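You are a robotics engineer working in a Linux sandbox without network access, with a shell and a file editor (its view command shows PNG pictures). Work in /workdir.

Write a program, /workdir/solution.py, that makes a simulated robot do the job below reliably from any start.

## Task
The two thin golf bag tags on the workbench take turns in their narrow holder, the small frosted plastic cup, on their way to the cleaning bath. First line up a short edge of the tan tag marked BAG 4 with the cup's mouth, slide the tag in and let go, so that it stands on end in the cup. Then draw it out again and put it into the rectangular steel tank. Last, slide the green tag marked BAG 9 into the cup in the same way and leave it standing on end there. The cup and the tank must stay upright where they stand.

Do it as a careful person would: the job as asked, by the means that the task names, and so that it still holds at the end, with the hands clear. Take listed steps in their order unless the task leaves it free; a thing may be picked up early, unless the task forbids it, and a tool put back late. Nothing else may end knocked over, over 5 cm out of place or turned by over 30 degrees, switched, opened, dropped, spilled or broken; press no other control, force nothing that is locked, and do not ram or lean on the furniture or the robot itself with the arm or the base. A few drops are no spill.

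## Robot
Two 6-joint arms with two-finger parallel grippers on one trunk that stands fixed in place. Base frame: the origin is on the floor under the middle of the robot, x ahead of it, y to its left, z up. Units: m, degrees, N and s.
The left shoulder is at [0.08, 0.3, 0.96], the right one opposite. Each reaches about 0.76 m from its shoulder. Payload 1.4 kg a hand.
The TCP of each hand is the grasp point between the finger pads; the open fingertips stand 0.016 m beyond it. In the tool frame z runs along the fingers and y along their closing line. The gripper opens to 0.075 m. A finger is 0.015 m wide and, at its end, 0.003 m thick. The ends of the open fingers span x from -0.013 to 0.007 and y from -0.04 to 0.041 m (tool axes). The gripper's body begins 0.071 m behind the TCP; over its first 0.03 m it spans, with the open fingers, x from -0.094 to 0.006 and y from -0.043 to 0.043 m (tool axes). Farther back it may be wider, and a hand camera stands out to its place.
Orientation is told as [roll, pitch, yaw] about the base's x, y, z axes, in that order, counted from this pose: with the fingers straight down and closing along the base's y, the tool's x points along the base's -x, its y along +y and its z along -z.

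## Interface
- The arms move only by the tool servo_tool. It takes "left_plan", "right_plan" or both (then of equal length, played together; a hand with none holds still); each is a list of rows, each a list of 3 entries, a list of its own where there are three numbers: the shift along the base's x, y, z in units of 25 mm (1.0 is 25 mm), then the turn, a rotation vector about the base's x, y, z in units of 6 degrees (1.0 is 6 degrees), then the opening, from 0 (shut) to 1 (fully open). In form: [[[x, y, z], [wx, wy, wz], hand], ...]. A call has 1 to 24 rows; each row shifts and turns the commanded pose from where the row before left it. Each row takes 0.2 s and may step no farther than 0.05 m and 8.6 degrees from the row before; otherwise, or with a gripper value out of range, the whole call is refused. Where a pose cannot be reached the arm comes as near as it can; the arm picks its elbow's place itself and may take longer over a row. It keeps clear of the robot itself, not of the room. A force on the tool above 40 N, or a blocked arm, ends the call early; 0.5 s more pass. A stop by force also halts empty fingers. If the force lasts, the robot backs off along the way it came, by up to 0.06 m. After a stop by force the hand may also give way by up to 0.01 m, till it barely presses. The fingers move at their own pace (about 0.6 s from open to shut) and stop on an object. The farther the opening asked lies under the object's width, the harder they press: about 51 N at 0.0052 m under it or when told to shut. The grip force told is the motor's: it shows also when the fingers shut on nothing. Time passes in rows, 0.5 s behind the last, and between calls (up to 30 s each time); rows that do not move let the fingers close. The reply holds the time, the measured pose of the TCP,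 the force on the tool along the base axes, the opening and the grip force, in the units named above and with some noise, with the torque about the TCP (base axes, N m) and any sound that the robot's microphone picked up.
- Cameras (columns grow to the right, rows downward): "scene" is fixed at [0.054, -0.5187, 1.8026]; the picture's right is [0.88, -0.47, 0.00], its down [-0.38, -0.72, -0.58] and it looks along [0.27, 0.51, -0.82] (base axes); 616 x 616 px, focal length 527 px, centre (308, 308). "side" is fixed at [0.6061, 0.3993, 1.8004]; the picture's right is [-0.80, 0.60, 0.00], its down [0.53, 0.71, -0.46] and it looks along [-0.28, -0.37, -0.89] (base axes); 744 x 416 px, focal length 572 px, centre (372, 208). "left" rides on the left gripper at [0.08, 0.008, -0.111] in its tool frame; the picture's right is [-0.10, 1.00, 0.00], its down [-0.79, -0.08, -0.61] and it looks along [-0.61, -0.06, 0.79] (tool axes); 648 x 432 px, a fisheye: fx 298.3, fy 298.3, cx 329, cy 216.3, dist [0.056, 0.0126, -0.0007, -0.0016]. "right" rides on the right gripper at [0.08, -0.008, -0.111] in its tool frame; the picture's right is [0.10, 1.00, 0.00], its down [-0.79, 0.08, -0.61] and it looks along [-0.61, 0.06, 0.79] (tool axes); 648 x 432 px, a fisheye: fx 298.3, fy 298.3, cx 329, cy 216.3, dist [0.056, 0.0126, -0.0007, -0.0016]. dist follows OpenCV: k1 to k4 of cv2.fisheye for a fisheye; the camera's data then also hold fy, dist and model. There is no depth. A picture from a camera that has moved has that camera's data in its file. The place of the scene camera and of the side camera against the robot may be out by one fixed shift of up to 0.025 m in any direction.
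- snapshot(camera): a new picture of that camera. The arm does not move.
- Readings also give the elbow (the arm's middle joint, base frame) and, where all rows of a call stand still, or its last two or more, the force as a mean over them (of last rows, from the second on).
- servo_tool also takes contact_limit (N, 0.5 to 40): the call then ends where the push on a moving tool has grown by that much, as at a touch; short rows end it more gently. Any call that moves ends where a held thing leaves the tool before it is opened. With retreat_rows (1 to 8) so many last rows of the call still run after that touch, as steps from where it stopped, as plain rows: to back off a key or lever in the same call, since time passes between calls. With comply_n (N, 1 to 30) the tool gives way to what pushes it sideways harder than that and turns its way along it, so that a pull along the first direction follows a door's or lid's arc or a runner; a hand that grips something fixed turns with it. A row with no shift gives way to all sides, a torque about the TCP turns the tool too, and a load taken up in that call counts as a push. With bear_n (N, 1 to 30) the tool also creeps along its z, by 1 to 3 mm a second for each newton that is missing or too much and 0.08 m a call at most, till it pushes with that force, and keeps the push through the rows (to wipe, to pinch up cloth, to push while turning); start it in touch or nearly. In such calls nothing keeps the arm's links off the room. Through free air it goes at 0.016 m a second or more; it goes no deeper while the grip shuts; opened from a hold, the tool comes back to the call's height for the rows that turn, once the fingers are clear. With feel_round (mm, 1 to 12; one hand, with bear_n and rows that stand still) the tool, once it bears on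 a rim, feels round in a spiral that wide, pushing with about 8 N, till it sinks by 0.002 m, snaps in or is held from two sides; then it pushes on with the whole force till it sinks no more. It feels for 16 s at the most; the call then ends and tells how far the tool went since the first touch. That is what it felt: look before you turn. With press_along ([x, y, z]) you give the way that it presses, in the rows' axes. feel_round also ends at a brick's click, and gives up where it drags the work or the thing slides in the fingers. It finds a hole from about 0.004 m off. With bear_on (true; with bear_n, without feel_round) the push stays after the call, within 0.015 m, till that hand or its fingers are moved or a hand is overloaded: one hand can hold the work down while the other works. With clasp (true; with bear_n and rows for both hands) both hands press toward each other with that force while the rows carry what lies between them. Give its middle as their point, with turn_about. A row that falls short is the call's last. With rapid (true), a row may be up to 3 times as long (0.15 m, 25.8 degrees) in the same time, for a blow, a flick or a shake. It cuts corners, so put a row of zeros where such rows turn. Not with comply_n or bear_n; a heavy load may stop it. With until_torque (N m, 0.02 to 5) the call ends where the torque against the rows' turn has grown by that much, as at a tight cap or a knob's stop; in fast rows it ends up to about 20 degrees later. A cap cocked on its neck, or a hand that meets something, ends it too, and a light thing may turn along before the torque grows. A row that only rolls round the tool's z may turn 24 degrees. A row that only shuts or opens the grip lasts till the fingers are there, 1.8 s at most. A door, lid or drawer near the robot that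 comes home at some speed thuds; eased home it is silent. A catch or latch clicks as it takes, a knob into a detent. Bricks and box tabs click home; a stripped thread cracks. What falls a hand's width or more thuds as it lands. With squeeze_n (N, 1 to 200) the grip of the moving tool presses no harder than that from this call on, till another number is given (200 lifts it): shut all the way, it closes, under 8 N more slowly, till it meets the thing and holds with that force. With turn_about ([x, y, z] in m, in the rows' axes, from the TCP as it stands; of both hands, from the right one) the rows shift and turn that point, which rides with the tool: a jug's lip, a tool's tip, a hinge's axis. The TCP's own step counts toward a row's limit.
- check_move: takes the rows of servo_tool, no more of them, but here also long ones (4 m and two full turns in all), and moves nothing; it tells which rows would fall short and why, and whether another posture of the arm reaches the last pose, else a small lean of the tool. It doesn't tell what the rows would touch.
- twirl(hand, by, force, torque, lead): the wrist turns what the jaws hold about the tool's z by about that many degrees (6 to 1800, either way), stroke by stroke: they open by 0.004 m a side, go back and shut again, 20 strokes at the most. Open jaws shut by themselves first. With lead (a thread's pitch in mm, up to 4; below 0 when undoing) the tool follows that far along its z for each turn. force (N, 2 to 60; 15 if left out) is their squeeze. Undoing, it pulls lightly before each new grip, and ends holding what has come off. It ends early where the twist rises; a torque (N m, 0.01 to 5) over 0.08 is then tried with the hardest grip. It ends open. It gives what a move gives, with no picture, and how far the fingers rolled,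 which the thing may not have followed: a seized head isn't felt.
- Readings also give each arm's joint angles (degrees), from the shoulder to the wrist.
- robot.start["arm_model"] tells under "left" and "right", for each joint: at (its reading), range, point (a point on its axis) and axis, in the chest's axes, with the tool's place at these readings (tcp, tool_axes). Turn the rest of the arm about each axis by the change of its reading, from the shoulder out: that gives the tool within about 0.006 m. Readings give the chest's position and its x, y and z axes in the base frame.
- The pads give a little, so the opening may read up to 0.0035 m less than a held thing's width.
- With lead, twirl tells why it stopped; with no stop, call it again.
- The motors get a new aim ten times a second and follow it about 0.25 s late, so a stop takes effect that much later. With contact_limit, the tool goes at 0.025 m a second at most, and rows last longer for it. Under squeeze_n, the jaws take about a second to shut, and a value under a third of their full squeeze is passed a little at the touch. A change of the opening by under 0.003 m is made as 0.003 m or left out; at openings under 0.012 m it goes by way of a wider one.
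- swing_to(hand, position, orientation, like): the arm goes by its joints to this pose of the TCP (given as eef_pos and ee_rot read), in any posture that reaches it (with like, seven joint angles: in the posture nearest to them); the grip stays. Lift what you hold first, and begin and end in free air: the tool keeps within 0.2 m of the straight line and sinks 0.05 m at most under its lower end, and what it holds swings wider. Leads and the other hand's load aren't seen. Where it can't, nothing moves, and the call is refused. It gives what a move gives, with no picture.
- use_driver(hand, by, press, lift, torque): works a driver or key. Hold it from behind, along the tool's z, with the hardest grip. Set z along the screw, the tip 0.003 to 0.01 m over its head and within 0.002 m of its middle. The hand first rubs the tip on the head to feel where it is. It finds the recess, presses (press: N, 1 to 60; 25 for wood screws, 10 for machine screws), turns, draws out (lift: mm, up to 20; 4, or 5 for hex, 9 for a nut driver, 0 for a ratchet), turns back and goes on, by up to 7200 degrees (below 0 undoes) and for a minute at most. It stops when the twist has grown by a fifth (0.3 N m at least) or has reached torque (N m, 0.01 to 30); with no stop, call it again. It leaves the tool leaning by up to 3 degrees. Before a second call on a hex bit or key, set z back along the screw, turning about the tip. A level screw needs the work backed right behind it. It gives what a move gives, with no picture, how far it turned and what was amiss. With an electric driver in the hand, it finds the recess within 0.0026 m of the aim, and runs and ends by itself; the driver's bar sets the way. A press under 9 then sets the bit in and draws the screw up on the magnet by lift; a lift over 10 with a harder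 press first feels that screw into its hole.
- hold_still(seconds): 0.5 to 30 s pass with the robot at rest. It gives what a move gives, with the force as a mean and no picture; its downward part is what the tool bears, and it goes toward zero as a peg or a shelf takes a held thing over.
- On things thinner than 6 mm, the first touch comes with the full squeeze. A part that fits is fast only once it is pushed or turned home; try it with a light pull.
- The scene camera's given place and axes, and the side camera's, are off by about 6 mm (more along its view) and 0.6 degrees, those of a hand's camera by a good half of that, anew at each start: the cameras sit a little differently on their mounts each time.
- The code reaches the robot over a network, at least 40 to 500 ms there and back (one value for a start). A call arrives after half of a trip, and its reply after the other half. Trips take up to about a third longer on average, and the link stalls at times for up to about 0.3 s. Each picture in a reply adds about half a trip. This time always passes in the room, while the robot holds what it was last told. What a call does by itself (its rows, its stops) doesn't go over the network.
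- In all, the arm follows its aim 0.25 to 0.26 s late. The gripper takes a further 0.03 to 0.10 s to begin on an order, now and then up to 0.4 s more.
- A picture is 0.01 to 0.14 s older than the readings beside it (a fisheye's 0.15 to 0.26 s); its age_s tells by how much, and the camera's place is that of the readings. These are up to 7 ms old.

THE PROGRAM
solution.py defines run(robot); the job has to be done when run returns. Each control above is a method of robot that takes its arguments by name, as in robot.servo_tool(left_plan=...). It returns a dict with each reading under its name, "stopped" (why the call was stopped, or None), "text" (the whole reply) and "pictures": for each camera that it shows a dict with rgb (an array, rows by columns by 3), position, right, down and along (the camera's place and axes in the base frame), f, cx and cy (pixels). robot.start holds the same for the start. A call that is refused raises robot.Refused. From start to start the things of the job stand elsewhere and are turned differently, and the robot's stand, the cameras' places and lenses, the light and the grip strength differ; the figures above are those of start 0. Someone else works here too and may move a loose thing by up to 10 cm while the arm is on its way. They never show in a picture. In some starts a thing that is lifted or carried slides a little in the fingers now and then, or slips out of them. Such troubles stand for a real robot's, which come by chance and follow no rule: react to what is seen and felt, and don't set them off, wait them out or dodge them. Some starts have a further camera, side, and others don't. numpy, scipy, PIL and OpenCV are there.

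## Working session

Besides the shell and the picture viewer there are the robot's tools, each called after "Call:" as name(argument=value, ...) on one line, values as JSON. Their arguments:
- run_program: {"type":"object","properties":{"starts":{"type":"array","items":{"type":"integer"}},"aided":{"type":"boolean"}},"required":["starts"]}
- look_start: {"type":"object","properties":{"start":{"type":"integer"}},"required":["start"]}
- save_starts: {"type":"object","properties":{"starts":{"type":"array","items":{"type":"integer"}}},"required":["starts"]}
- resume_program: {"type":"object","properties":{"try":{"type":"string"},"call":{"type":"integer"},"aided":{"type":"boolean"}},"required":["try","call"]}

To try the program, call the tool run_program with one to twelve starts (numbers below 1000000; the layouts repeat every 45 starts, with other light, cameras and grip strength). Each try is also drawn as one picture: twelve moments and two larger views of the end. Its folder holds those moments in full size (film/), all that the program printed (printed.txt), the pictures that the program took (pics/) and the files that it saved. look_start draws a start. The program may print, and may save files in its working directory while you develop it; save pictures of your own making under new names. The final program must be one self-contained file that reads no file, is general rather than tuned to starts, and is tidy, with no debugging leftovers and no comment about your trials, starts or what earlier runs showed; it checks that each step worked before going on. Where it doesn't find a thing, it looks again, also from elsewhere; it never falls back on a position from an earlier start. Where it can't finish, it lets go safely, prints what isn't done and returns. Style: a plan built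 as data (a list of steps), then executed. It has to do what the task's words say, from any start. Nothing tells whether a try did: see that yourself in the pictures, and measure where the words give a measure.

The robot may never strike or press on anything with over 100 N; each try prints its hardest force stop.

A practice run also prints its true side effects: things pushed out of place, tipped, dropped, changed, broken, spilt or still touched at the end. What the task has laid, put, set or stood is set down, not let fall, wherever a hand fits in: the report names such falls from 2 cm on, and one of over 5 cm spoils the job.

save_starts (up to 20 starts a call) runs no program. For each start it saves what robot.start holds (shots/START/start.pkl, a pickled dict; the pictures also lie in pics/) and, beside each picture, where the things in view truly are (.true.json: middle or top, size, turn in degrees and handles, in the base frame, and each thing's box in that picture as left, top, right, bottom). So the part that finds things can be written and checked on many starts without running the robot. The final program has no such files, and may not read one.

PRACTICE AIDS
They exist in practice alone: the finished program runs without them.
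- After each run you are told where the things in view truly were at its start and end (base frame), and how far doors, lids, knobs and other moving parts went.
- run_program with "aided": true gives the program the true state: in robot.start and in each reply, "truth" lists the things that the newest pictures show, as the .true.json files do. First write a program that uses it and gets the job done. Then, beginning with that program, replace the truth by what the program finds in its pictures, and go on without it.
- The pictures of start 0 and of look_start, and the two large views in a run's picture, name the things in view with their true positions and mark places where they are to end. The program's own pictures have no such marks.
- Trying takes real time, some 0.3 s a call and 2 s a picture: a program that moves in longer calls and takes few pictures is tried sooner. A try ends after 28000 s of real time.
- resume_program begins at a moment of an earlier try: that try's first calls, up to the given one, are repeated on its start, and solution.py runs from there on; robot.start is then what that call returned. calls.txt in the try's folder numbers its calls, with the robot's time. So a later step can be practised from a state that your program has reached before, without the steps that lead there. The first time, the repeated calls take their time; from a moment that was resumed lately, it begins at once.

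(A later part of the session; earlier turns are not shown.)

View /workdir/dev/v.png

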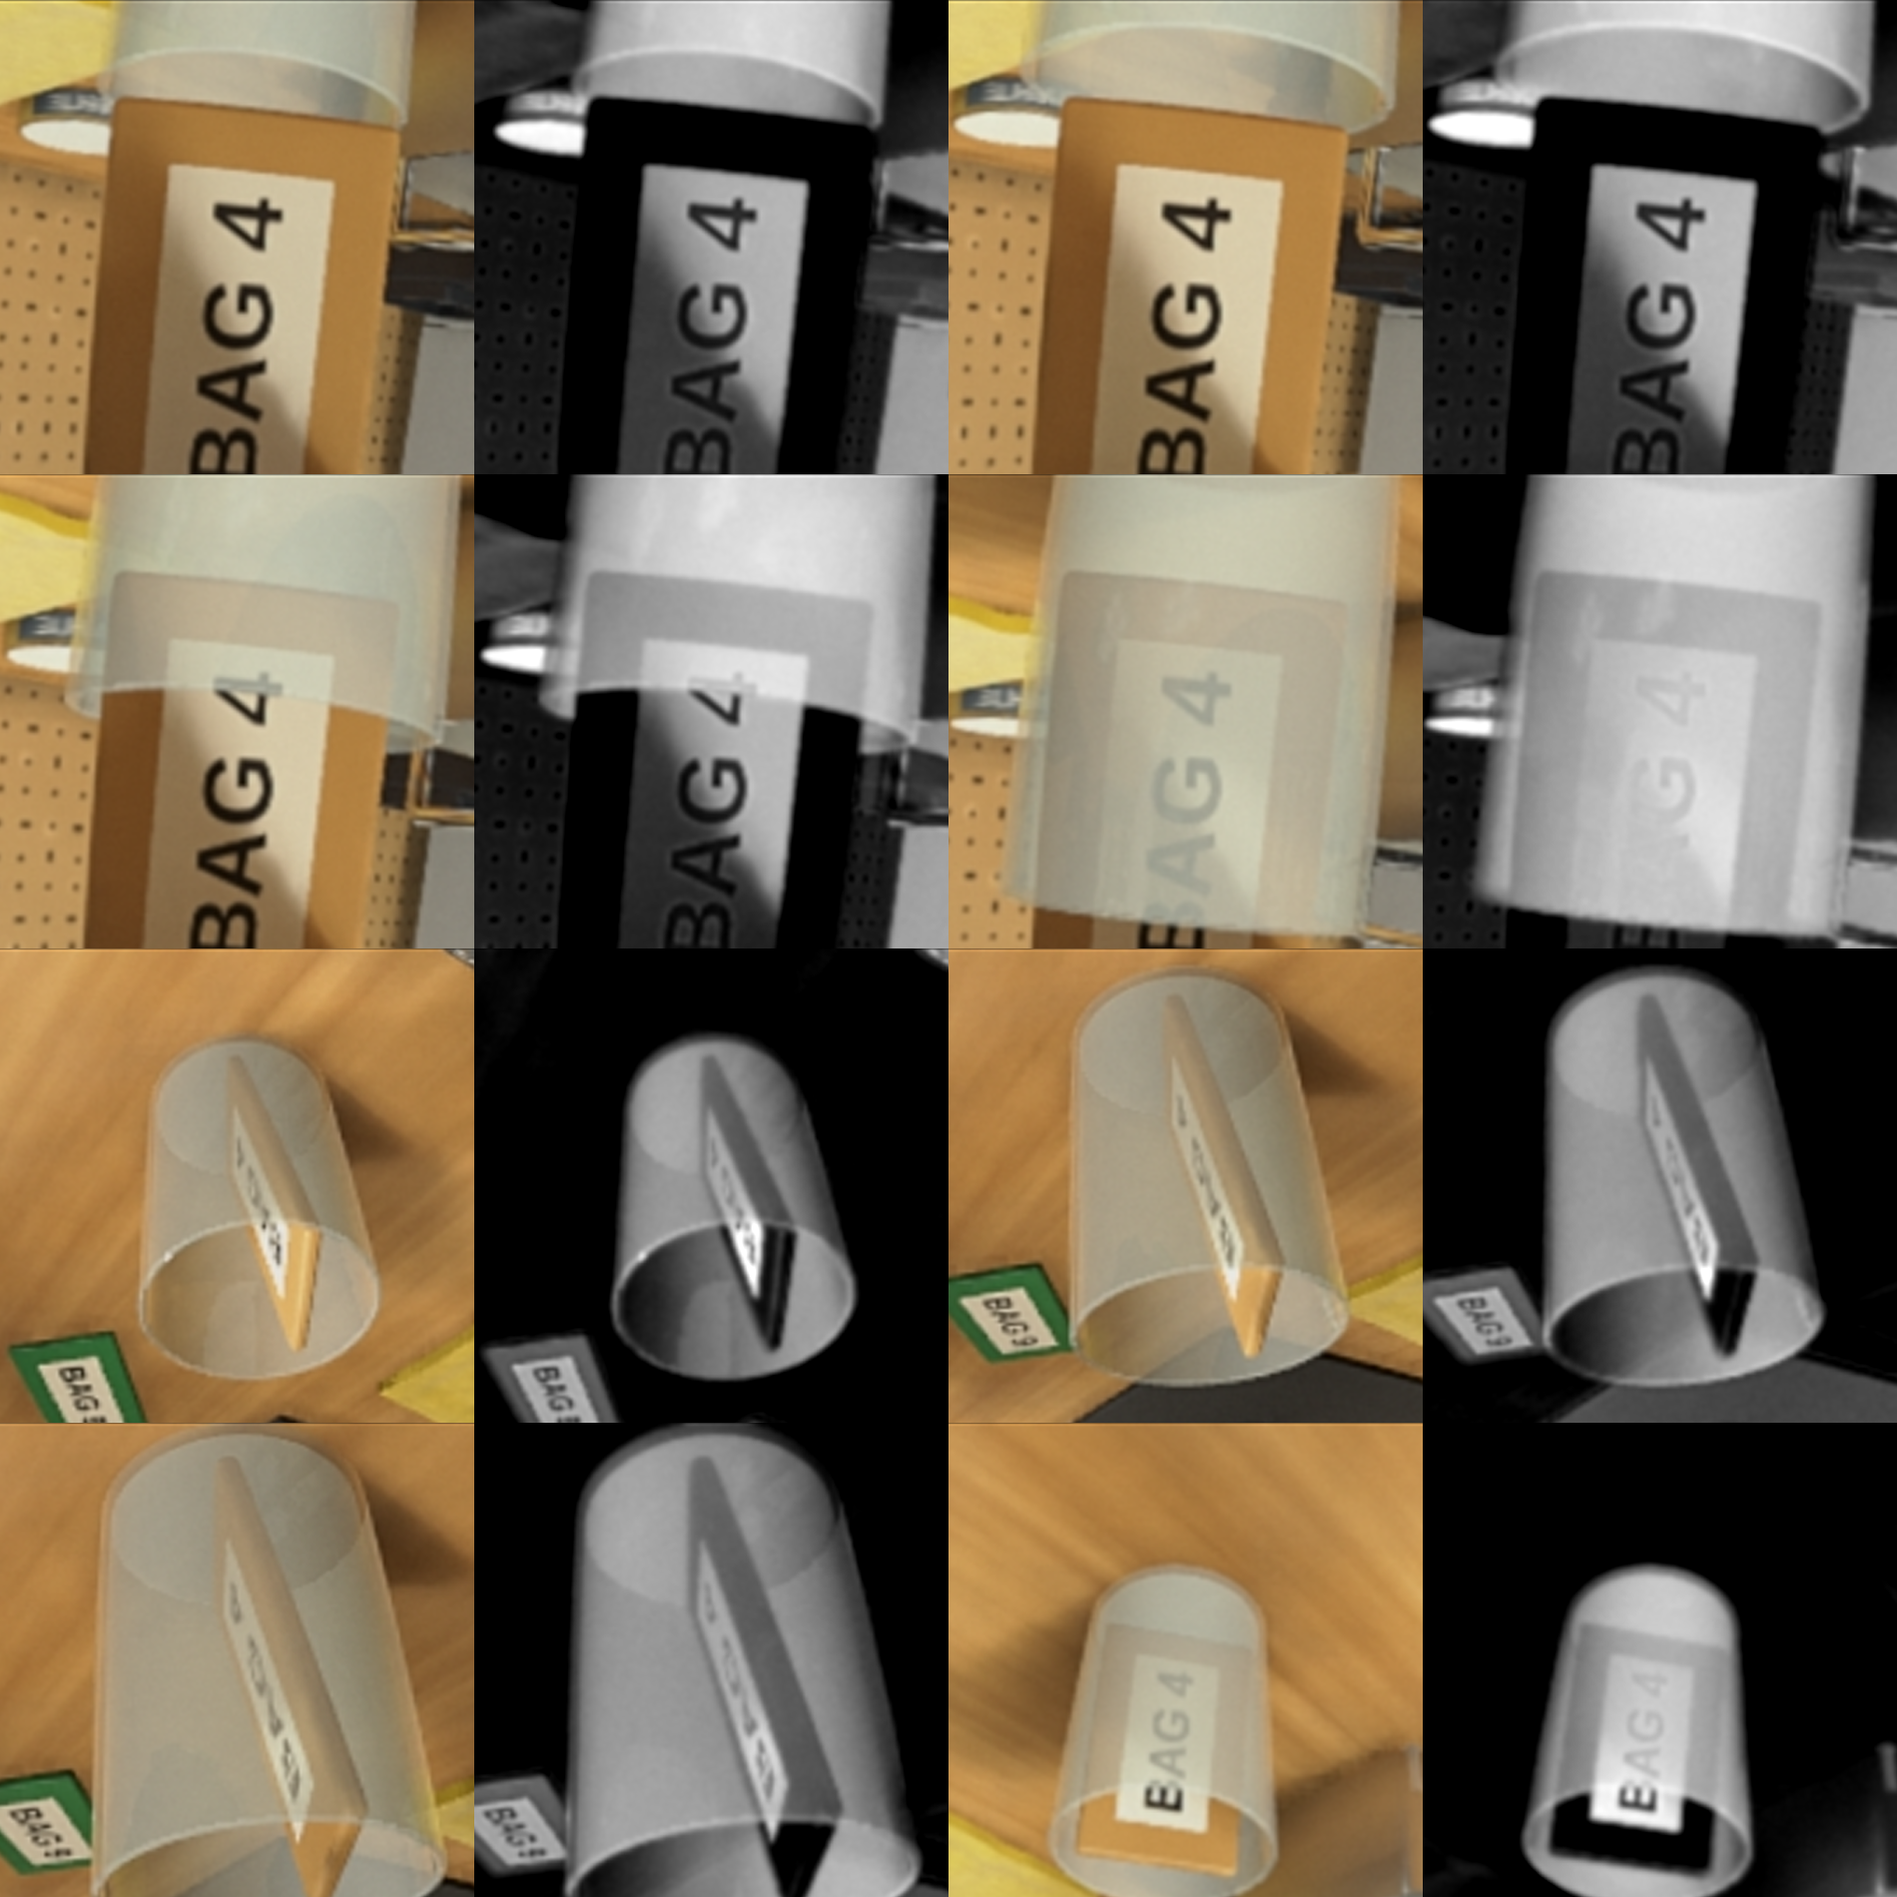

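```bash
cd /workdir; ls; wc -l src/*.py dev/*.py; cat src/1_geometry.py src/2_vision.py
```

```text
dev
pics
runs
shots
solution.py
src
start0
  172 src/1_geometry.py
  208 src/2_vision.py
  141 src/3_finding.py
  149 src/4_room.py
  157 src/5_hand.py
   27 dev/base.py
   24 dev/cam.py
   10 dev/chk.py
   12 dev/crop.py
   16 dev/e1.py
   22 dev/e2.py
   52 dev/e3.py
   21 dev/hook.py
   37 dev/kin.py
   14 dev/mont.py
   10 dev/moves.py
   30 dev/pre.py
   13 dev/summ.py
    6 dev/t1.py
   18 dev/t10.py
    9 dev/t11.py
   14 dev/t12.py
   10 dev/t13.py
   13 dev/t14.py
    7 dev/t15.py
   16 dev/t16.py
   30 dev/t17.py
   13 dev/t18.py
   15 dev/t2.py
   18 dev/t3.py
    9 dev/t4.py
   35 dev/t5.py
   15 dev/t6.py
   11 dev/t7.py
   61 dev/t8.py
   22 dev/t9.py
    8 dev/tile.py
   15 dev/truth.py
 1460 total
"""Stand two bag tags in turn in a narrow cup; the first goes on into the steel tank.

A tag is pinched by its long edges at one end with the hand leaning back, so
that a quarter turn of the wrist hangs it over the cup. It is drawn out again by
its faces. Every close move is made relative to what the hand's camera sees,
since the joint readings are off by millimetres and degrees.

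Units are metres and degrees. A pose is a pair (position, rotation matrix).
"""
import itertools

import cv2
import numpy as np
from scipy.ndimage import gaussian_filter, map_coordinates
from scipy.spatial.transform import Rotation

# ---------------------------------------------------------------- the things

BENCH = 0.88
TAGS = ("tan", "green")
TAG_LENGTH, TAG_WIDTH, TAG_THICK = 0.084, 0.05, 0.005
LABEL_LENGTH, LABEL_WIDTH = 0.06, 0.028
CUP_HEIGHT, CUP_RIM, CUP_FOOT, CUP_WALL = 0.09, 0.0315, 0.0295, 0.002
TANK_LENGTH, TANK_WIDTH, TANK_HEIGHT, TANK_HANDLES = 0.15, 0.11, 0.069, 0.1
FLOOR = 0.004  # thickness of the bottom of the cup and of the tank

# ---------------------------------------------------------------- geometry

X, Y, Z = np.eye(3)
HAND_DOWN = np.diag([-1.0, 1.0, -1.0])


def turn(axis, degrees):
    return Rotation.from_rotvec(np.multiply.outer(degrees, axis), degrees=True).as_matrix()


def rotvec(rot):
    return Rotation.from_matrix(rot).as_rotvec(degrees=True)


def norm(v):
    return np.linalg.norm(v, axis=-1)


def unit(v):
    return v / np.maximum(norm(v), 1e-12)[..., None]


def heading(degrees):
    a = np.radians(degrees)
    return np.stack([np.cos(a), np.sin(a), 0 * a], -1)


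def azimuth(v):
    return np.degrees(np.arctan2(v[..., 1], v[..., 0]))


def dot(a, b):
    return np.sum(a * b, -1)


def angle_between(a, b):
    return np.degrees(np.arctan2(norm(np.cross(a, b)), dot(a, b)))


def align(a, b):
    """The smallest rotation that takes direction a to direction b."""
    return turn(unit(np.cross(a, b)), angle_between(a, b))


def orthonormal(matrix):
    u, _, vt = np.linalg.svd(np.asarray(matrix, float))
    return u @ vt


def hand_rotation(towards, tilt):
    """Fingers tilted from straight down towards an azimuth, the camera behind them."""
    return turn(Z, towards) @ turn(Y, -tilt) @ HAND_DOWN


def rotate(rot, v):
    return np.einsum("...ij,...j->...i", rot, v)


def compose(a, b):
    return a[0] + rotate(a[1], b[0]), a[1] @ b[1]


def invert(pose):
    return -pose[1].T @ pose[0], pose[1].T


def place(pose, points):
    """Points of a thing's own frame as they lie when it has this pose, or each of many poses."""
    if np.ndim(pose[0]) > 1:
        return pose[0][:, None] + points @ np.swapaxes(pose[1], -1, -2)
    return pose[0] + points @ pose[1].T


def shifted(pose, by):
    return pose[0] + by, pose[1]


def pick(poses, index):
    return poses[0][index], poses[1][index]


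def grid(*axes):
    return np.stack(np.meshgrid(*axes, indexing="ij"), -1).reshape(-1, len(axes))


def span(reach, step):
    n = int(round(reach / step))
    return np.arange(-n, n + 1) * step


# ---------------------------------------------------------------- kinematics

SIDES = {"left": 1, "right": -1}
UPPER_ARM, FOREARM, WRIST_LINK, SHOULDER_OUT, ELBOW_ZERO = 0.264, 0.2522, 0.0741, 0.02, 13.8
WRIST_IN_TOOL = np.array([-0.044, 0.0, -0.1662])
JOINT_LOW = np.array([-140.0, -88.0, 26.0, -88.0, -88.0, -118.0])
JOINT_HIGH = np.array([140.0, 118.0, 175.0, 88.0, 88.0, 118.0])


def arm_base(hand):
    return np.array([0.06, 0.3 * SIDES[hand], 0.96])


def joints_for(hand, pose):
    """Inverse kinematics with the elbow up; the arm is left straight if it falls short."""
    position, rot = pose
    wrist = position + rot @ WRIST_IN_TOOL - arm_base(hand)
    swing = azimuth(wrist)
    out, across = heading(swing), heading(swing + 90)
    fingers = rot[..., 2]
    pitch = np.arctan2(dot(fingers, out), -fingers[..., 2])
    reach = dot(wrist, out) - SHOULDER_OUT - WRIST_LINK * np.sin(pitch)
    rise = wrist[..., 2] + WRIST_LINK * np.cos(pitch)
    length = np.clip(np.hypot(reach, rise), 0.05, UPPER_ARM + FOREARM - 1e-9)
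    at_shoulder = np.arccos((UPPER_ARM**2 + length**2 - FOREARM**2) / (2 * UPPER_ARM * length))
    at_elbow = np.arccos((UPPER_ARM**2 + FOREARM**2 - length**2) / (2 * UPPER_ARM * FOREARM))
    shoulder = np.degrees(np.arctan2(reach, rise) - at_shoulder)
    elbow = 180 - np.degrees(at_elbow) + ELBOW_ZERO
    hinge = out * np.cos(pitch)[..., None] + Z * np.sin(pitch)[..., None]
    return np.stack([swing, shoulder, elbow, 180 - np.degrees(pitch) - shoulder - elbow,
                     np.degrees(np.arcsin(np.clip(dot(fingers, across), -1, 1))),
                     np.degrees(np.arctan2(-dot(rot[..., 1], hinge), -dot(rot[..., 0], hinge)))], -1)


def slack(joints):
    """Degrees left to the nearest joint limit or to the stretched arm."""
    return np.minimum(joints - JOINT_LOW, JOINT_HIGH - joints).min(-1)


def forward(hand, joints):
    """Tool positions, tool rotations and points along the arm for rows of joint angles."""
    swing, shoulder, elbow, bend, yaw, roll = np.atleast_2d(joints).T
    out = heading(swing)

    def link(length, from_up):
        a = np.radians(from_up)[:, None]
        return length * (out * np.sin(a) + Z * np.cos(a))

    at_elbow = arm_base(hand) + SHOULDER_OUT * out + link(UPPER_ARM, shoulder)
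    at_bend = at_elbow + link(FOREARM, shoulder + elbow - ELBOW_ZERO)
    down = shoulder + elbow + bend
    wrist = at_bend + link(WRIST_LINK, down)
    rot = turn(Z, swing) @ turn(Y, down - 180) @ turn(X, yaw) @ HAND_DOWN @ turn(Z, -roll)
    links = [at_elbow, (at_elbow + at_bend) / 2, at_bend, wrist, wrist + link(0.04, down - 90)]
    return wrist - rot @ WRIST_IN_TOOL, rot, np.stack(links, 1)


# ---------------------------------------------------------------- cameras

class View:
    """A picture, its lens, the camera's pose and the pixels that show the room."""

    def __init__(self, picture, pose=None):
        self.picture = picture
        axes = np.array([picture["right"], picture["down"], picture["along"]]).T
        self.pose = pose or (np.array(picture["position"], float), orthonormal(axes))
        self.focal, self.centre = picture["f"], np.array([picture["cx"], picture["cy"]])
        self.dist = picture.get("dist")
        rgb = gaussian_filter(np.asarray(picture["rgb"], np.float32), (0.6, 0.6, 0))
        self.red, self.green, self.blue = np.moveaxis(rgb, -1, 0).copy()
        self.veil = self.blue - 0.5 * self.red  # high on frosted plastic, low on wood
        self.grey = 100 * np.minimum(np.log((self.blue + 8) / (self.red + 8)), 0)
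        self.clear = np.zeros(self.red.shape, np.uint8)
        self.clear[2:-2, 2:-2] = 1

    def project(self, points):
        return self.project_local((points - self.pose[0]) @ self.pose[1])

    def project_local(self, local):
        if self.dist is None:
            return self.centre + self.focal * local[..., :2] / np.maximum(local[..., 2:], 1e-3)
        radius = np.maximum(np.hypot(local[..., 0], local[..., 1]), 1e-9)
        angle = np.arctan2(radius, local[..., 2])
        bent = angle * np.polyval([*self.dist[::-1], 1.0], np.minimum(angle, 1.6) ** 2)
        return self.centre + (self.focal * bent / radius)[..., None] * local[..., :2]

    def sees(self, pixels):
        height, width = self.clear.shape
        column = np.clip(np.rint(pixels[..., 0]), 0, width - 1).astype(int)
        row = np.clip(np.rint(pixels[..., 1]), 0, height - 1).astype(int)
        return self.clear[row, column] > 0

    def cover(self, points, border=3):
        """Mark what lies behind the hull of these points as hidden."""
        hull = cv2.convexHull(np.rint(self.project(points)).astype(np.int32))
        cv2.fillConvexPoly(self.clear, hull, 0)
        cv2.polylines(self.clear, [hull], True, 0, 2 * border)

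    def pixel_size(self, point):
        return norm(point - self.pose[0]) / self.focal


def sample(image, pixels):
    return map_coordinates(image, [pixels[..., 1], pixels[..., 0]], order=1, mode="nearest")


# ---------------------------------------------------------------- outlines

class Outline:
    """Points on a thing's edges, with the edges' directions and their darker sides.

    Points marked as ridge lie on a thin bright line instead of on a step.
    """

    def __init__(self, points, along, outward, ridge=False):
        self.points, self.along, self.outward = points, along, outward
        self.ridge = np.broadcast_to(ridge, len(points))

    def __add__(self, other):
        return Outline(*(np.concatenate([getattr(self, name), getattr(other, name)])
                         for name in ("points", "along", "outward", "ridge")))


def segment(start, end, outward, count):
    share = (np.arange(count)[:, None] + 0.5) / count
    start, end = np.array(start, float), np.array(end, float)
    return Outline(start + share * (end - start), np.tile(unit(end - start), (count, 1)),
                   np.tile(outward, (count, 1)))


def rectangle(length, width, z, corner, counts):
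    a, b = length / 2, width / 2
    sides = [segment((corner - a, s * b, z), (a - corner, s * b, z), s * Y, counts[0]) for s in (1, -1)]
    sides += [segment((s * a, corner - b, z), (s * a, b - corner, z), s * X, counts[1]) for s in (1, -1)]
    return sum(sides[1:], sides[0])


def arc(radius, z, angles, ridge=False):
    return Outline(radius * heading(angles) + z * Z, heading(angles + 90), heading(angles), ridge)


LABEL = rectangle(LABEL_LENGTH, LABEL_WIDTH, TAG_THICK / 2, 0.002, (16, 12))
TANK_MOUTH = rectangle(TANK_LENGTH, TANK_WIDTH, TANK_HEIGHT, 0.012, (20, 14))


def cup_silhouette(eye):
    """The cup's two flanks and the near side of its foot, seen from a point in its own frame."""
    facing = azimuth(eye)
    radius = CUP_FOOT + (CUP_RIM - CUP_FOOT) * eye[2] / CUP_HEIGHT
    graze = np.degrees(np.arccos(min(radius / max(norm(eye[:2]), 1e-6), 0.9)))
    outline = arc(CUP_FOOT - 0.0005, 0.002, facing + np.linspace(-0.8, 0.8, 12) * graze)
    for side in (heading(facing + graze), heading(facing - graze)):
        outline += segment(CUP_FOOT * side + 0.004 * Z, CUP_RIM * side + (CUP_HEIGHT - 0.004) * Z, side, 12)
    return outline


def cup_outline(eye):
    return arc(CUP_RIM, CUP_HEIGHT, azimuth(eye) + np.arange(0, 360, 5.0), True) + cup_silhouette(eye)


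def edge_normals(view, pose, outline):
    points = place(pose, outline.points)
    pixels = view.project(points)
    along = view.project(points + 1e-4 * outline.along @ pose[1].T) - pixels
    outward = view.project(points + 1e-4 * outline.outward @ pose[1].T) - pixels
    normals = unit(along[:, ::-1] * [1, -1])
    return pixels, normals * np.where(dot(normals, outward) < 0, -1, 1)[:, None]


def edge_strength(image, pixels, normals, ridge, thickness):
    """How clearly the image steps down along the normals or, for a ridge, shows a bright line."""
    def at(offset):
        return sample(image, pixels + offset * normals)

    strength = at(-1) - at(1)
    if ridge.any():
        flanks = at(-thickness), at(thickness)
        strength = np.where(ridge, 2 * at(0) - 1.5 * np.maximum(*flanks) - 0.5 * np.minimum(*flanks), strength)
    return np.maximum(strength, 0)


def fit(view, image, shape, pose, spread, off, weakest, noise=0.35):
    """Move a pose till a shape (an outline, or a function of the eye) lies on the picture's edges.

    spread tells how unsure the pose is (three shifts, three turns), off how far to search.
    Returns the pose and the share of the outline in sight that matches.
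    """
    def outline_at(at):
        return shape(place(invert(at), view.pose[0])) if callable(shape) else shape

    outline, scale = outline_at(pose), np.array(spread, float)
    points = place(pose, outline.points)
    middle = points.mean(0)
    pixel = view.pixel_size(middle)
    thickness = max(1.5, CUP_WALL / pixel)

    across = span(off, 1.5 * pixel)
    shifts = grid(across, across, span(off, 8 * pixel)) @ align(Z, middle - view.pose[0]).T
    pixels = view.project(points + shifts[:, None])
    strength = edge_strength(image, pixels, edge_normals(view, pose, outline)[1], outline.ridge, thickness)
    shift = shifts[np.argmax(np.sum(np.minimum(strength, 3 * weakest) * view.sees(pixels), 1))]
    state = np.append(shift / scale[:3], np.zeros(3))

    def posed(x):
        spin = Rotation.from_rotvec((x * scale)[3:], degrees=True).as_matrix()
        return middle + (x * scale)[:3] + spin @ (pose[0] - middle), spin @ pose[1]

    for width in (5, 3.5, 2.5, 1.5):
        outline = outline_at(posed(state))
        pixels, normals = edge_normals(view, posed(state), outline)
        offsets = span(width, 0.25)
        profiles = edge_strength(image, pixels + offsets[:, None, None] * normals, normals, outline.ridge, thickness)
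        strength, peaks = profiles.max(0), offsets[profiles.argmax(0)]
        weights = np.maximum(profiles - 0.5 * strength, 0) * (abs(offsets[:, None] - peaks) < 2) + 1e-9
        targets = pixels + (offsets @ weights / weights.sum(0))[:, None] * normals
        seen = view.sees(pixels + 2 * normals) & view.sees(pixels - 2 * normals)
        trust = seen * np.clip(strength / weakest - 0.5, 0, 1) / noise**2

        def misses(x):
            return dot(view.project(place(posed(x), outline.points)) - targets, normals)

        for tolerance in np.geomspace(width, 1.5 * noise, 4):
            miss = misses(state)
            slopes = np.stack([(misses(state + 1e-3 * e) - miss) / 1e-3 for e in np.eye(6)], 1)
            weights = trust / (1 + (miss / tolerance) ** 2) ** 2
            state = state - np.linalg.solve(slopes.T @ (slopes * weights[:, None]) + np.eye(6),
                                            slopes.T @ (weights * miss) + state)
    matched = seen & (strength > weakest) & (abs(misses(state)) < 3 * noise)
    return posed(state), matched.sum() / max(seen.sum(), 0.5 * len(seen))


# ---------------------------------------------------------------- the hand's camera

FINGER_EDGE = np.array([[-39.7, 1.3, -25.3], [-16.9, 0, 1.7], [-4.7, 0, 15.1], [4.7, 0, 15.2], [5.7, 2.5, 17.5],
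                        [6.2, 3.9, 8.7], [7.2, 6.9, -13.3], [7.2, 14.5, -31.3], [7.2, 22.1, -49.3]]) / 1000
FINGERTIP = 0.016 * Z


def drawn_mount(hand):
    """Pose of the hand's camera in the tool frame, as designed."""
    s = SIDES[hand]
    axes = [[-0.0975 * s, -0.787, -0.6091], [0.9952, -0.0771 * s, -0.0597 * s], [0, -0.612, 0.7908]]
    return np.array([0.0804, 0.0079 * s, -0.1107]), orthonormal(axes)


def finger_edge(side, opening):
    return (FINGER_EDGE + opening / 2 * Y) * [1, side, 1]


def finger_outline(eye, opening):
    pieces = []
    for side in (1, -1):
        edge = finger_edge(side, opening)
        for a, b, count in zip(edge, edge[1:], (5, 5, 3, 1, 2, 6, 4, 4)):
            pieces.append(segment(a, b, unit(side * np.cross(b - a, a - eye)), count))
    return sum(pieces[1:], pieces[0])


def measure_mount(hand, picture, opening):
    """The camera's true pose on the hand, from the fingers' outline, and the share that matched."""
    view = View(picture, drawn_mount(hand))
    outline = finger_outline(view.pose[0], opening)
    fingers, share = fit(view, -view.red, outline, (np.zeros(3), np.eye(3)), [0.003] * 3 + [0.2] * 3, 0.009, 14)
    return compose(invert(fingers), view.pose), share
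```

```bash
cd /workdir; cat src/3_finding.py src/4_room.py
```

```text
# ---------------------------------------------------------------- finding the things

def box_loop(length, width, z, corner, counts):
    a, b = length / 2, width / 2
    xs, ys = np.linspace(corner - a, a - corner, counts[0]), np.linspace(corner - b, b - corner, counts[1])
    return np.vstack([grid(xs, [-b], [z]), grid([a], ys, [z]), grid(xs[::-1], [b], [z]), grid([-a], ys[::-1], [z])])


LABEL_LOOP = box_loop(LABEL_LENGTH, LABEL_WIDTH, TAG_THICK / 2, 0.004, (8, 4))
BORDER_LOOP = box_loop(0.072, 0.039, TAG_THICK / 2, 0.004, (8, 4))
TEXT_AREA = grid(span(0.024, 0.002), span(0.01, 0.002), [TAG_THICK / 2])
TANK_LOOP = box_loop(TANK_LENGTH, TANK_WIDTH, TANK_HEIGHT, 0.014, (9, 7))
TANK_INSIDE = grid(span(0.025, 0.025), span(0.025, 0.025), [TANK_HEIGHT])
FLOOR_LOOP = (CUP_FOOT - 0.001) * heading(np.arange(0, 360, 22.5)) + FLOOR * Z


def cup_loops(eye, feet):
    """The silhouettes of cups that stand at these points."""
    facing = azimuth(eye - feet)[:, None]
    graze = np.degrees(np.arccos(np.minimum(CUP_RIM / norm((eye - feet)[:, :2]), 0.9)))[:, None]
    share = np.linspace(0.1, 0.9, 5)[:, None]
    radius = CUP_FOOT + share * (CUP_RIM - CUP_FOOT)
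    near = CUP_FOOT * heading(facing + graze * np.linspace(-0.8, 0.8, 8))
    far = CUP_RIM * heading(facing + 180 + (180 - graze) * np.linspace(-0.85, 0.85, 10)) + CUP_HEIGHT * Z
    up, down = (radius * heading(facing + side * graze) + share * CUP_HEIGHT * Z for side in (1, -1))
    return feet[:, None] + np.concatenate([near, up, far, down[:, ::-1]], 1)


def stand_out(view, image, loops, gap, cap):
    """How much brighter closed loops of points are inside than outside, from -1 to 1."""
    pixels = view.project(loops)
    normals = unit((np.roll(pixels, -1, -2) - np.roll(pixels, 1, -2))[..., ::-1] * [1, -1])
    normals *= np.sign(dot(normals, pixels - pixels.mean(-2, keepdims=True)))[..., None]
    step = normals * np.maximum(gap / view.pixel_size(loops), 1.3)[..., None]
    inner, outer = pixels - step, pixels + step
    seen = view.sees(inner) & view.sees(outer)
    rise = np.clip((sample(image, inner) - sample(image, outer)) / cap, -1, 1)
    return np.sum(rise * seen, -1) / np.maximum(seen.sum(-1), 0.7 * seen.shape[-1])


def bright_places(view, image, area, step, probes, margin):
    """Places in an area (middle, reach) where the image is brighter than the bench at the probes."""
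    places = area[0] + grid(span(area[1][0], step), span(area[1][1], step), [0])
    pixels = view.project(places[:, None] + probes)
    seen = view.sees(pixels).any(1)
    values = np.median(sample(image, pixels[seen]), 1)
    return places[seen][values > np.percentile(values, 25) + margin] if seen.any() else places[:0]


def candidates(scores, places, yaws, count):
    """The poses with the best scores (by yaw and place) that lie apart, each with its score."""
    best, found = scores.max(0), []
    while len(found) < count and len(best) and best.max() > 0.4:
        k = best.argmax()
        found.append(((places[k], turn(Z, yaws[scores[:, k].argmax()])), best[k]))
        best[norm(places - places[k]) < 0.03] = 0
    return found


def flat_candidates(view, image, loop, places, yaw_step, gap, cap, count):
    yaws = np.arange(0.0, 180.0, yaw_step)
    scores = [stand_out(view, image, places[:, None] + loop @ turn(Z, yaw).T, gap, cap) for yaw in yaws]
    return candidates(np.array(scores), places, yaws, count)


def best_of(found, least):
    """The best of some pairs (pose, quality), or None if none is good enough."""
    return max((pair for pair in found if pair[1] >= least), key=lambda pair: pair[1], default=None)


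def standing(doubt):
    """Spread of a fit for a thing on the bench; doubt is the camera's error in height and tilt."""
    return [0.01, 0.01, doubt[0], doubt[1], doubt[1], 6]


def tag_colour(view, pose):
    """The name of the tag whose label lies at this pose, or None."""
    border, text = (view.project(place(pose, points)) for points in (BORDER_LOOP, TEXT_AREA))
    border, text = border[view.sees(border)], text[view.sees(text)]
    if min(len(border), len(text)) < 8:
        return None
    channels = view.red, view.green, view.blue
    light = sample(view.green, text)
    paper = np.array([np.median(sample(image, text[light >= np.percentile(light, 70)])) for image in channels])
    red, green, blue = np.array([np.median(sample(image, border)) for image in channels]) / np.maximum(paper, 1)
    if np.percentile(light, 8) > 0.85 * paper[1] or paper[2] < 0.55 * paper[0]:
        return None
    if green > 1.35 * red and green > 1.15 * blue:
        return "green"
    return "tan" if red > 0.5 and red > 1.03 * green and green > 1.15 * blue else None


def fit_label(view, pose, spread, off):
    return fit(view, view.veil, LABEL, pose, spread, off, 10)


def find_tag(view, name, area, doubt):
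    """A tag that lies face up in an area."""
    area = area[0] + TAG_THICK / 2 * Z, area[1]
    places = bright_places(view, view.veil, area, 0.004, 0.0105 * heading(np.arange(0, 360, 45)), 32)
    found = [fit_label(view, pose, standing(doubt), 0.003)
             for pose, _ in flat_candidates(view, view.veil, LABEL_LOOP, places, 12, 0.0035, 25, 6)]
    return best_of([pair for pair in found if tag_colour(view, pair[0]) == name], 0.85)


def fit_cup(view, pose, spread, off):
    return fit(view, view.veil, cup_outline, pose, spread, off, 3.5)


def find_cup(view, area, doubt):
    places = bright_places(view, view.veil, area, 0.004, FLOOR_LOOP[::4] * [0.6, 0.6, 1], 5)
    silhouette = stand_out(view, view.veil, cup_loops(view.pose[0], places), 0.004, 10)
    floor = stand_out(view, view.veil, places[:, None] + FLOOR_LOOP, 0.004, 10)
    found = []
    for pose, score in candidates(np.sqrt(np.maximum(silhouette, 0) * np.maximum(floor, 0))[None], places, [0.0], 5):
        pose, share = fit_cup(view, pose, standing(doubt), 0.005)
        found.append((pose, score * share))
    return best_of(found, 0.5)


def fit_tank(view, pose, spread, off):
    return fit(view, view.grey, TANK_MOUTH, pose, spread, off, 4, 0.6)


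def find_tank(view, area, doubt):
    steel = np.minimum(view.grey + 60, view.blue - 15)
    places = bright_places(view, steel, area, 0.008, TANK_INSIDE, 20)
    found = []
    for pose, score in flat_candidates(view, view.grey, TANK_LOOP, places, 6, 0.007, 20, 3):
        pose, share = fit_tank(view, pose, standing((doubt[0] / 3, doubt[1])), 0.004)
        light = np.median(sample(view.blue, view.project(place(pose, TANK_INSIDE))))
        found.append((pose, score * share * min(light / 70, 1)))
    return best_of(found, 0.68)


def find(view, name, area, doubt):
    """A thing's pose and how well it matched, or None."""
    if name in TAGS:
        return find_tag(view, name, area, doubt)
    return {"cup": find_cup, "tank": find_tank}[name](view, area, doubt)

# ---------------------------------------------------------------- what is known of the bench

WORK_AREA = np.array([0.5, -0.05, BENCH]), (0.26, 0.6)
MAP_CELL, MAP_CORNER, MAP_SHAPE = 0.01, np.array([0.1, -1.0]), (85, 185)
CLUTTER_HEIGHT = 0.16  # assumed for whatever is not known to be bare wood
FIXED_CAMERA_DOUBT = 0.012, 1.0
FIXED_CAMERA_ERROR = 0.06

TAG_POINTS = grid(span(TAG_LENGTH / 2, TAG_LENGTH / 6), span(TAG_WIDTH / 2, TAG_WIDTH / 4), [0])
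TAG_CORNERS = grid([-1, 1], [-1, 1], [-1, 1]) * [TAG_LENGTH, TAG_WIDTH, TAG_THICK] / 2
HULLS = {
    "tan": TAG_CORNERS,
    "green": TAG_CORNERS,
    "cup": np.vstack([CUP_RIM * heading(np.arange(0, 360, 30.0)) + z * Z for z in (0, CUP_HEIGHT)]),
    "tank": grid([-TANK_LENGTH / 2, TANK_LENGTH / 2], [-TANK_WIDTH / 2, TANK_WIDTH / 2], [0, TANK_HANDLES]),
}


def outside(*excess):
    """Signed distance to a box, from how far a point lies beyond each pair of its faces."""
    excess = np.stack(np.broadcast_arrays(*excess), -1)
    return norm(np.maximum(excess, 0)) + np.minimum(excess.max(-1), 0)


def distance_to(name, pose, points, hollow=False):
    x, y, z = np.moveaxis((points - pose[0]) @ pose[1], -1, 0)
    if name == "cup":
        return outside(np.hypot(x, y) - CUP_RIM - CUP_WALL / 2, z - CUP_HEIGHT)
    if name in TAGS:
        return outside(abs(x) - TAG_LENGTH / 2, abs(y) - TAG_WIDTH / 2, abs(z) - TAG_THICK / 2)
    beyond = outside(abs(x) - TANK_LENGTH / 2 + 0.014, abs(y) - TANK_WIDTH / 2 + 0.014) - 0.014
    walls = outside(abs(beyond + 0.0015) - 0.0015 if hollow else beyond, z - TANK_HEIGHT)
    return np.minimum(walls, outside(abs(abs(x) - TANK_LENGTH / 2) - 0.003, abs(y) - 0.028, z - TANK_HANDLES))


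def upright(pose):
    return pose[0], align(pose[1][:, 2], Z) @ pose[1]


def on_bench(view, name, pose):
    """Slide a thing along the line of sight till it stands on the bench."""
    middle = place(pose, HULLS[name].mean(0))
    level = BENCH + (TAG_THICK / 2 if name in TAGS else 0)
    ray = middle - view.pose[0]
    return upright(shifted(pose, ray * (level - pose[0][2]) / ray[2]))


class Room:
    """The things' poses, and the parts of the bench that were seen to be bare."""

    def __init__(self, robot):
        self.robot = robot
        self.cameras = [name for name in ("scene", "side") if name in robot.start["pictures"]]
        self.things = {}
        self.sightings = {camera: {} for camera in self.cameras}
        self.offsets = {}
        self.bare = {}
        self.clutter = np.zeros(MAP_SHAPE)

    def area_of(self, name, reach=0.14):
        if name not in self.things:
            return WORK_AREA
        return np.append(self.things[name][0][:2], BENCH), (reach, reach)

    def survey(self, names, pictures=None):
        """Look for things with the fixed cameras; returns the names of those that were seen."""
        pictures = pictures or {camera: self.robot.snapshot(camera=camera)["pictures"][camera]
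                                for camera in self.cameras}
        views = {camera: View(pictures[camera]) for camera in self.cameras}
        seen = []
        for name in names:
            found = {camera: find(view, name, self.area_of(name), FIXED_CAMERA_DOUBT) for camera, view in views.items()}
            poses = {camera: on_bench(views[camera], name, pair[0]) for camera, pair in found.items() if pair}
            if poses:
                self.adopt(name, poses, max(poses, key=lambda camera: found[camera][1]))
                seen.append(name)
        for camera, view in views.items():
            self.map_bare_wood(camera, view)
        self.map_clutter()
        return seen

    def adopt(self, name, poses, clearest):
        """Take a thing's pose from the cameras that agree with the clearest one."""
        agreeing = [camera for camera in poses if norm(poses[camera][0] - poses[clearest][0]) < 1.5 * FIXED_CAMERA_ERROR]
        places = [poses[camera][0] + self.offsets[camera] for camera in agreeing if camera in self.offsets]
        middle = np.mean(places or [poses[camera][0] for camera in agreeing], 0)
        if name in self.things and norm(middle - self.things[name][0]) > 0.02:
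            self.forget_sightings(name)
        self.things[name] = middle, poses[clearest][1]
        for camera in agreeing:
            self.sightings[camera][name] = poses[camera]
            self.offsets.setdefault(camera, middle - poses[camera][0])

    def forget_sightings(self, name):
        for sightings in self.sightings.values():
            sightings.pop(name, None)

    def forget(self, name):
        self.things.pop(name, None)
        self.forget_sightings(name)

    def anchor(self, name, pose):
        """A hand has measured a thing: move all that the fixed cameras told along with it."""
        shift = (pose[0] - self.things[name][0]) * [1, 1, 0] if name in self.things else np.inf * Z
        if norm(shift) < FIXED_CAMERA_ERROR:
            self.things = {other: shifted(old, shift) for other, old in self.things.items()}
            self.offsets = {camera: offset + shift for camera, offset in self.offsets.items()}
        else:
            self.forget_sightings(name)
        self.things[name] = pose

    def map_bare_wood(self, camera, view):
        cells = np.append(MAP_CORNER, BENCH) + MAP_CELL * grid(*map(np.arange, MAP_SHAPE), [0])
        pixels = view.project(cells)
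        red, green, blue = (sample(image, pixels) + 8 for image in (view.red, view.green, view.blue))
        colour = np.stack([red, np.log(red / green), np.log(green / blue)], -1)
        in_sight = view.sees(pixels)
        warm = in_sight & (colour > [80, 0.12, 0.12]).all(1)
        red, warmth, yellowness = (colour / (np.median(colour[warm], 0) if warm.any() else np.inf)).T
        wood = (red > 0.4) & (warmth > 0.5) & (yellowness > 0.4) & (yellowness < 2 * warmth)
        for name, pose in self.sightings[camera].items():
            view.cover(place(pose, HULLS[name]), int(0.008 / view.pixel_size(pose[0])))
        self.bare[camera] = self.bare.get(camera, False) | in_sight & (wood | ~view.sees(pixels))

    def map_clutter(self):
        bare = np.zeros(MAP_SHAPE, bool)
        for camera, wood in self.bare.items():
            cells = np.rint(self.offsets.get(camera, Z)[:2] / MAP_CELL).astype(int)
            bare |= np.roll(wood.reshape(MAP_SHAPE), cells, (0, 1))
        self.clutter = np.clip(2.5 * gaussian_filter(1.0 - bare, 1.5) - 0.25, 0, 1)

    def front(self):
        """The bench is known to reach at least this far towards the robot."""
        return min((pose[0][0] for pose in self.things.values()), default=WORK_AREA[0][0])

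    def clutter_at(self, points):
        cells = (np.maximum(points[..., :2], [self.front(), -np.inf]) - MAP_CORNER) / MAP_CELL
        return sample(self.clutter, cells[..., ::-1])

    def clearance(self, points, radii, ignore=(), hollow=False):
        """Least distance of rows of spheres to the known things."""
        gaps = [distance_to(name, pose, points, hollow) - radii
                for name, pose in self.things.items() if name not in ignore]
        return np.min(gaps, (0, -1)) if gaps else np.ones(points.shape[:-2])

    def intrusion(self, points, radii):
        """How deep rows of spheres may reach into unknown things."""
        return np.max(np.maximum(BENCH + CLUTTER_HEIGHT + radii - points[..., 2], 0) * self.clutter_at(points), -1)
```

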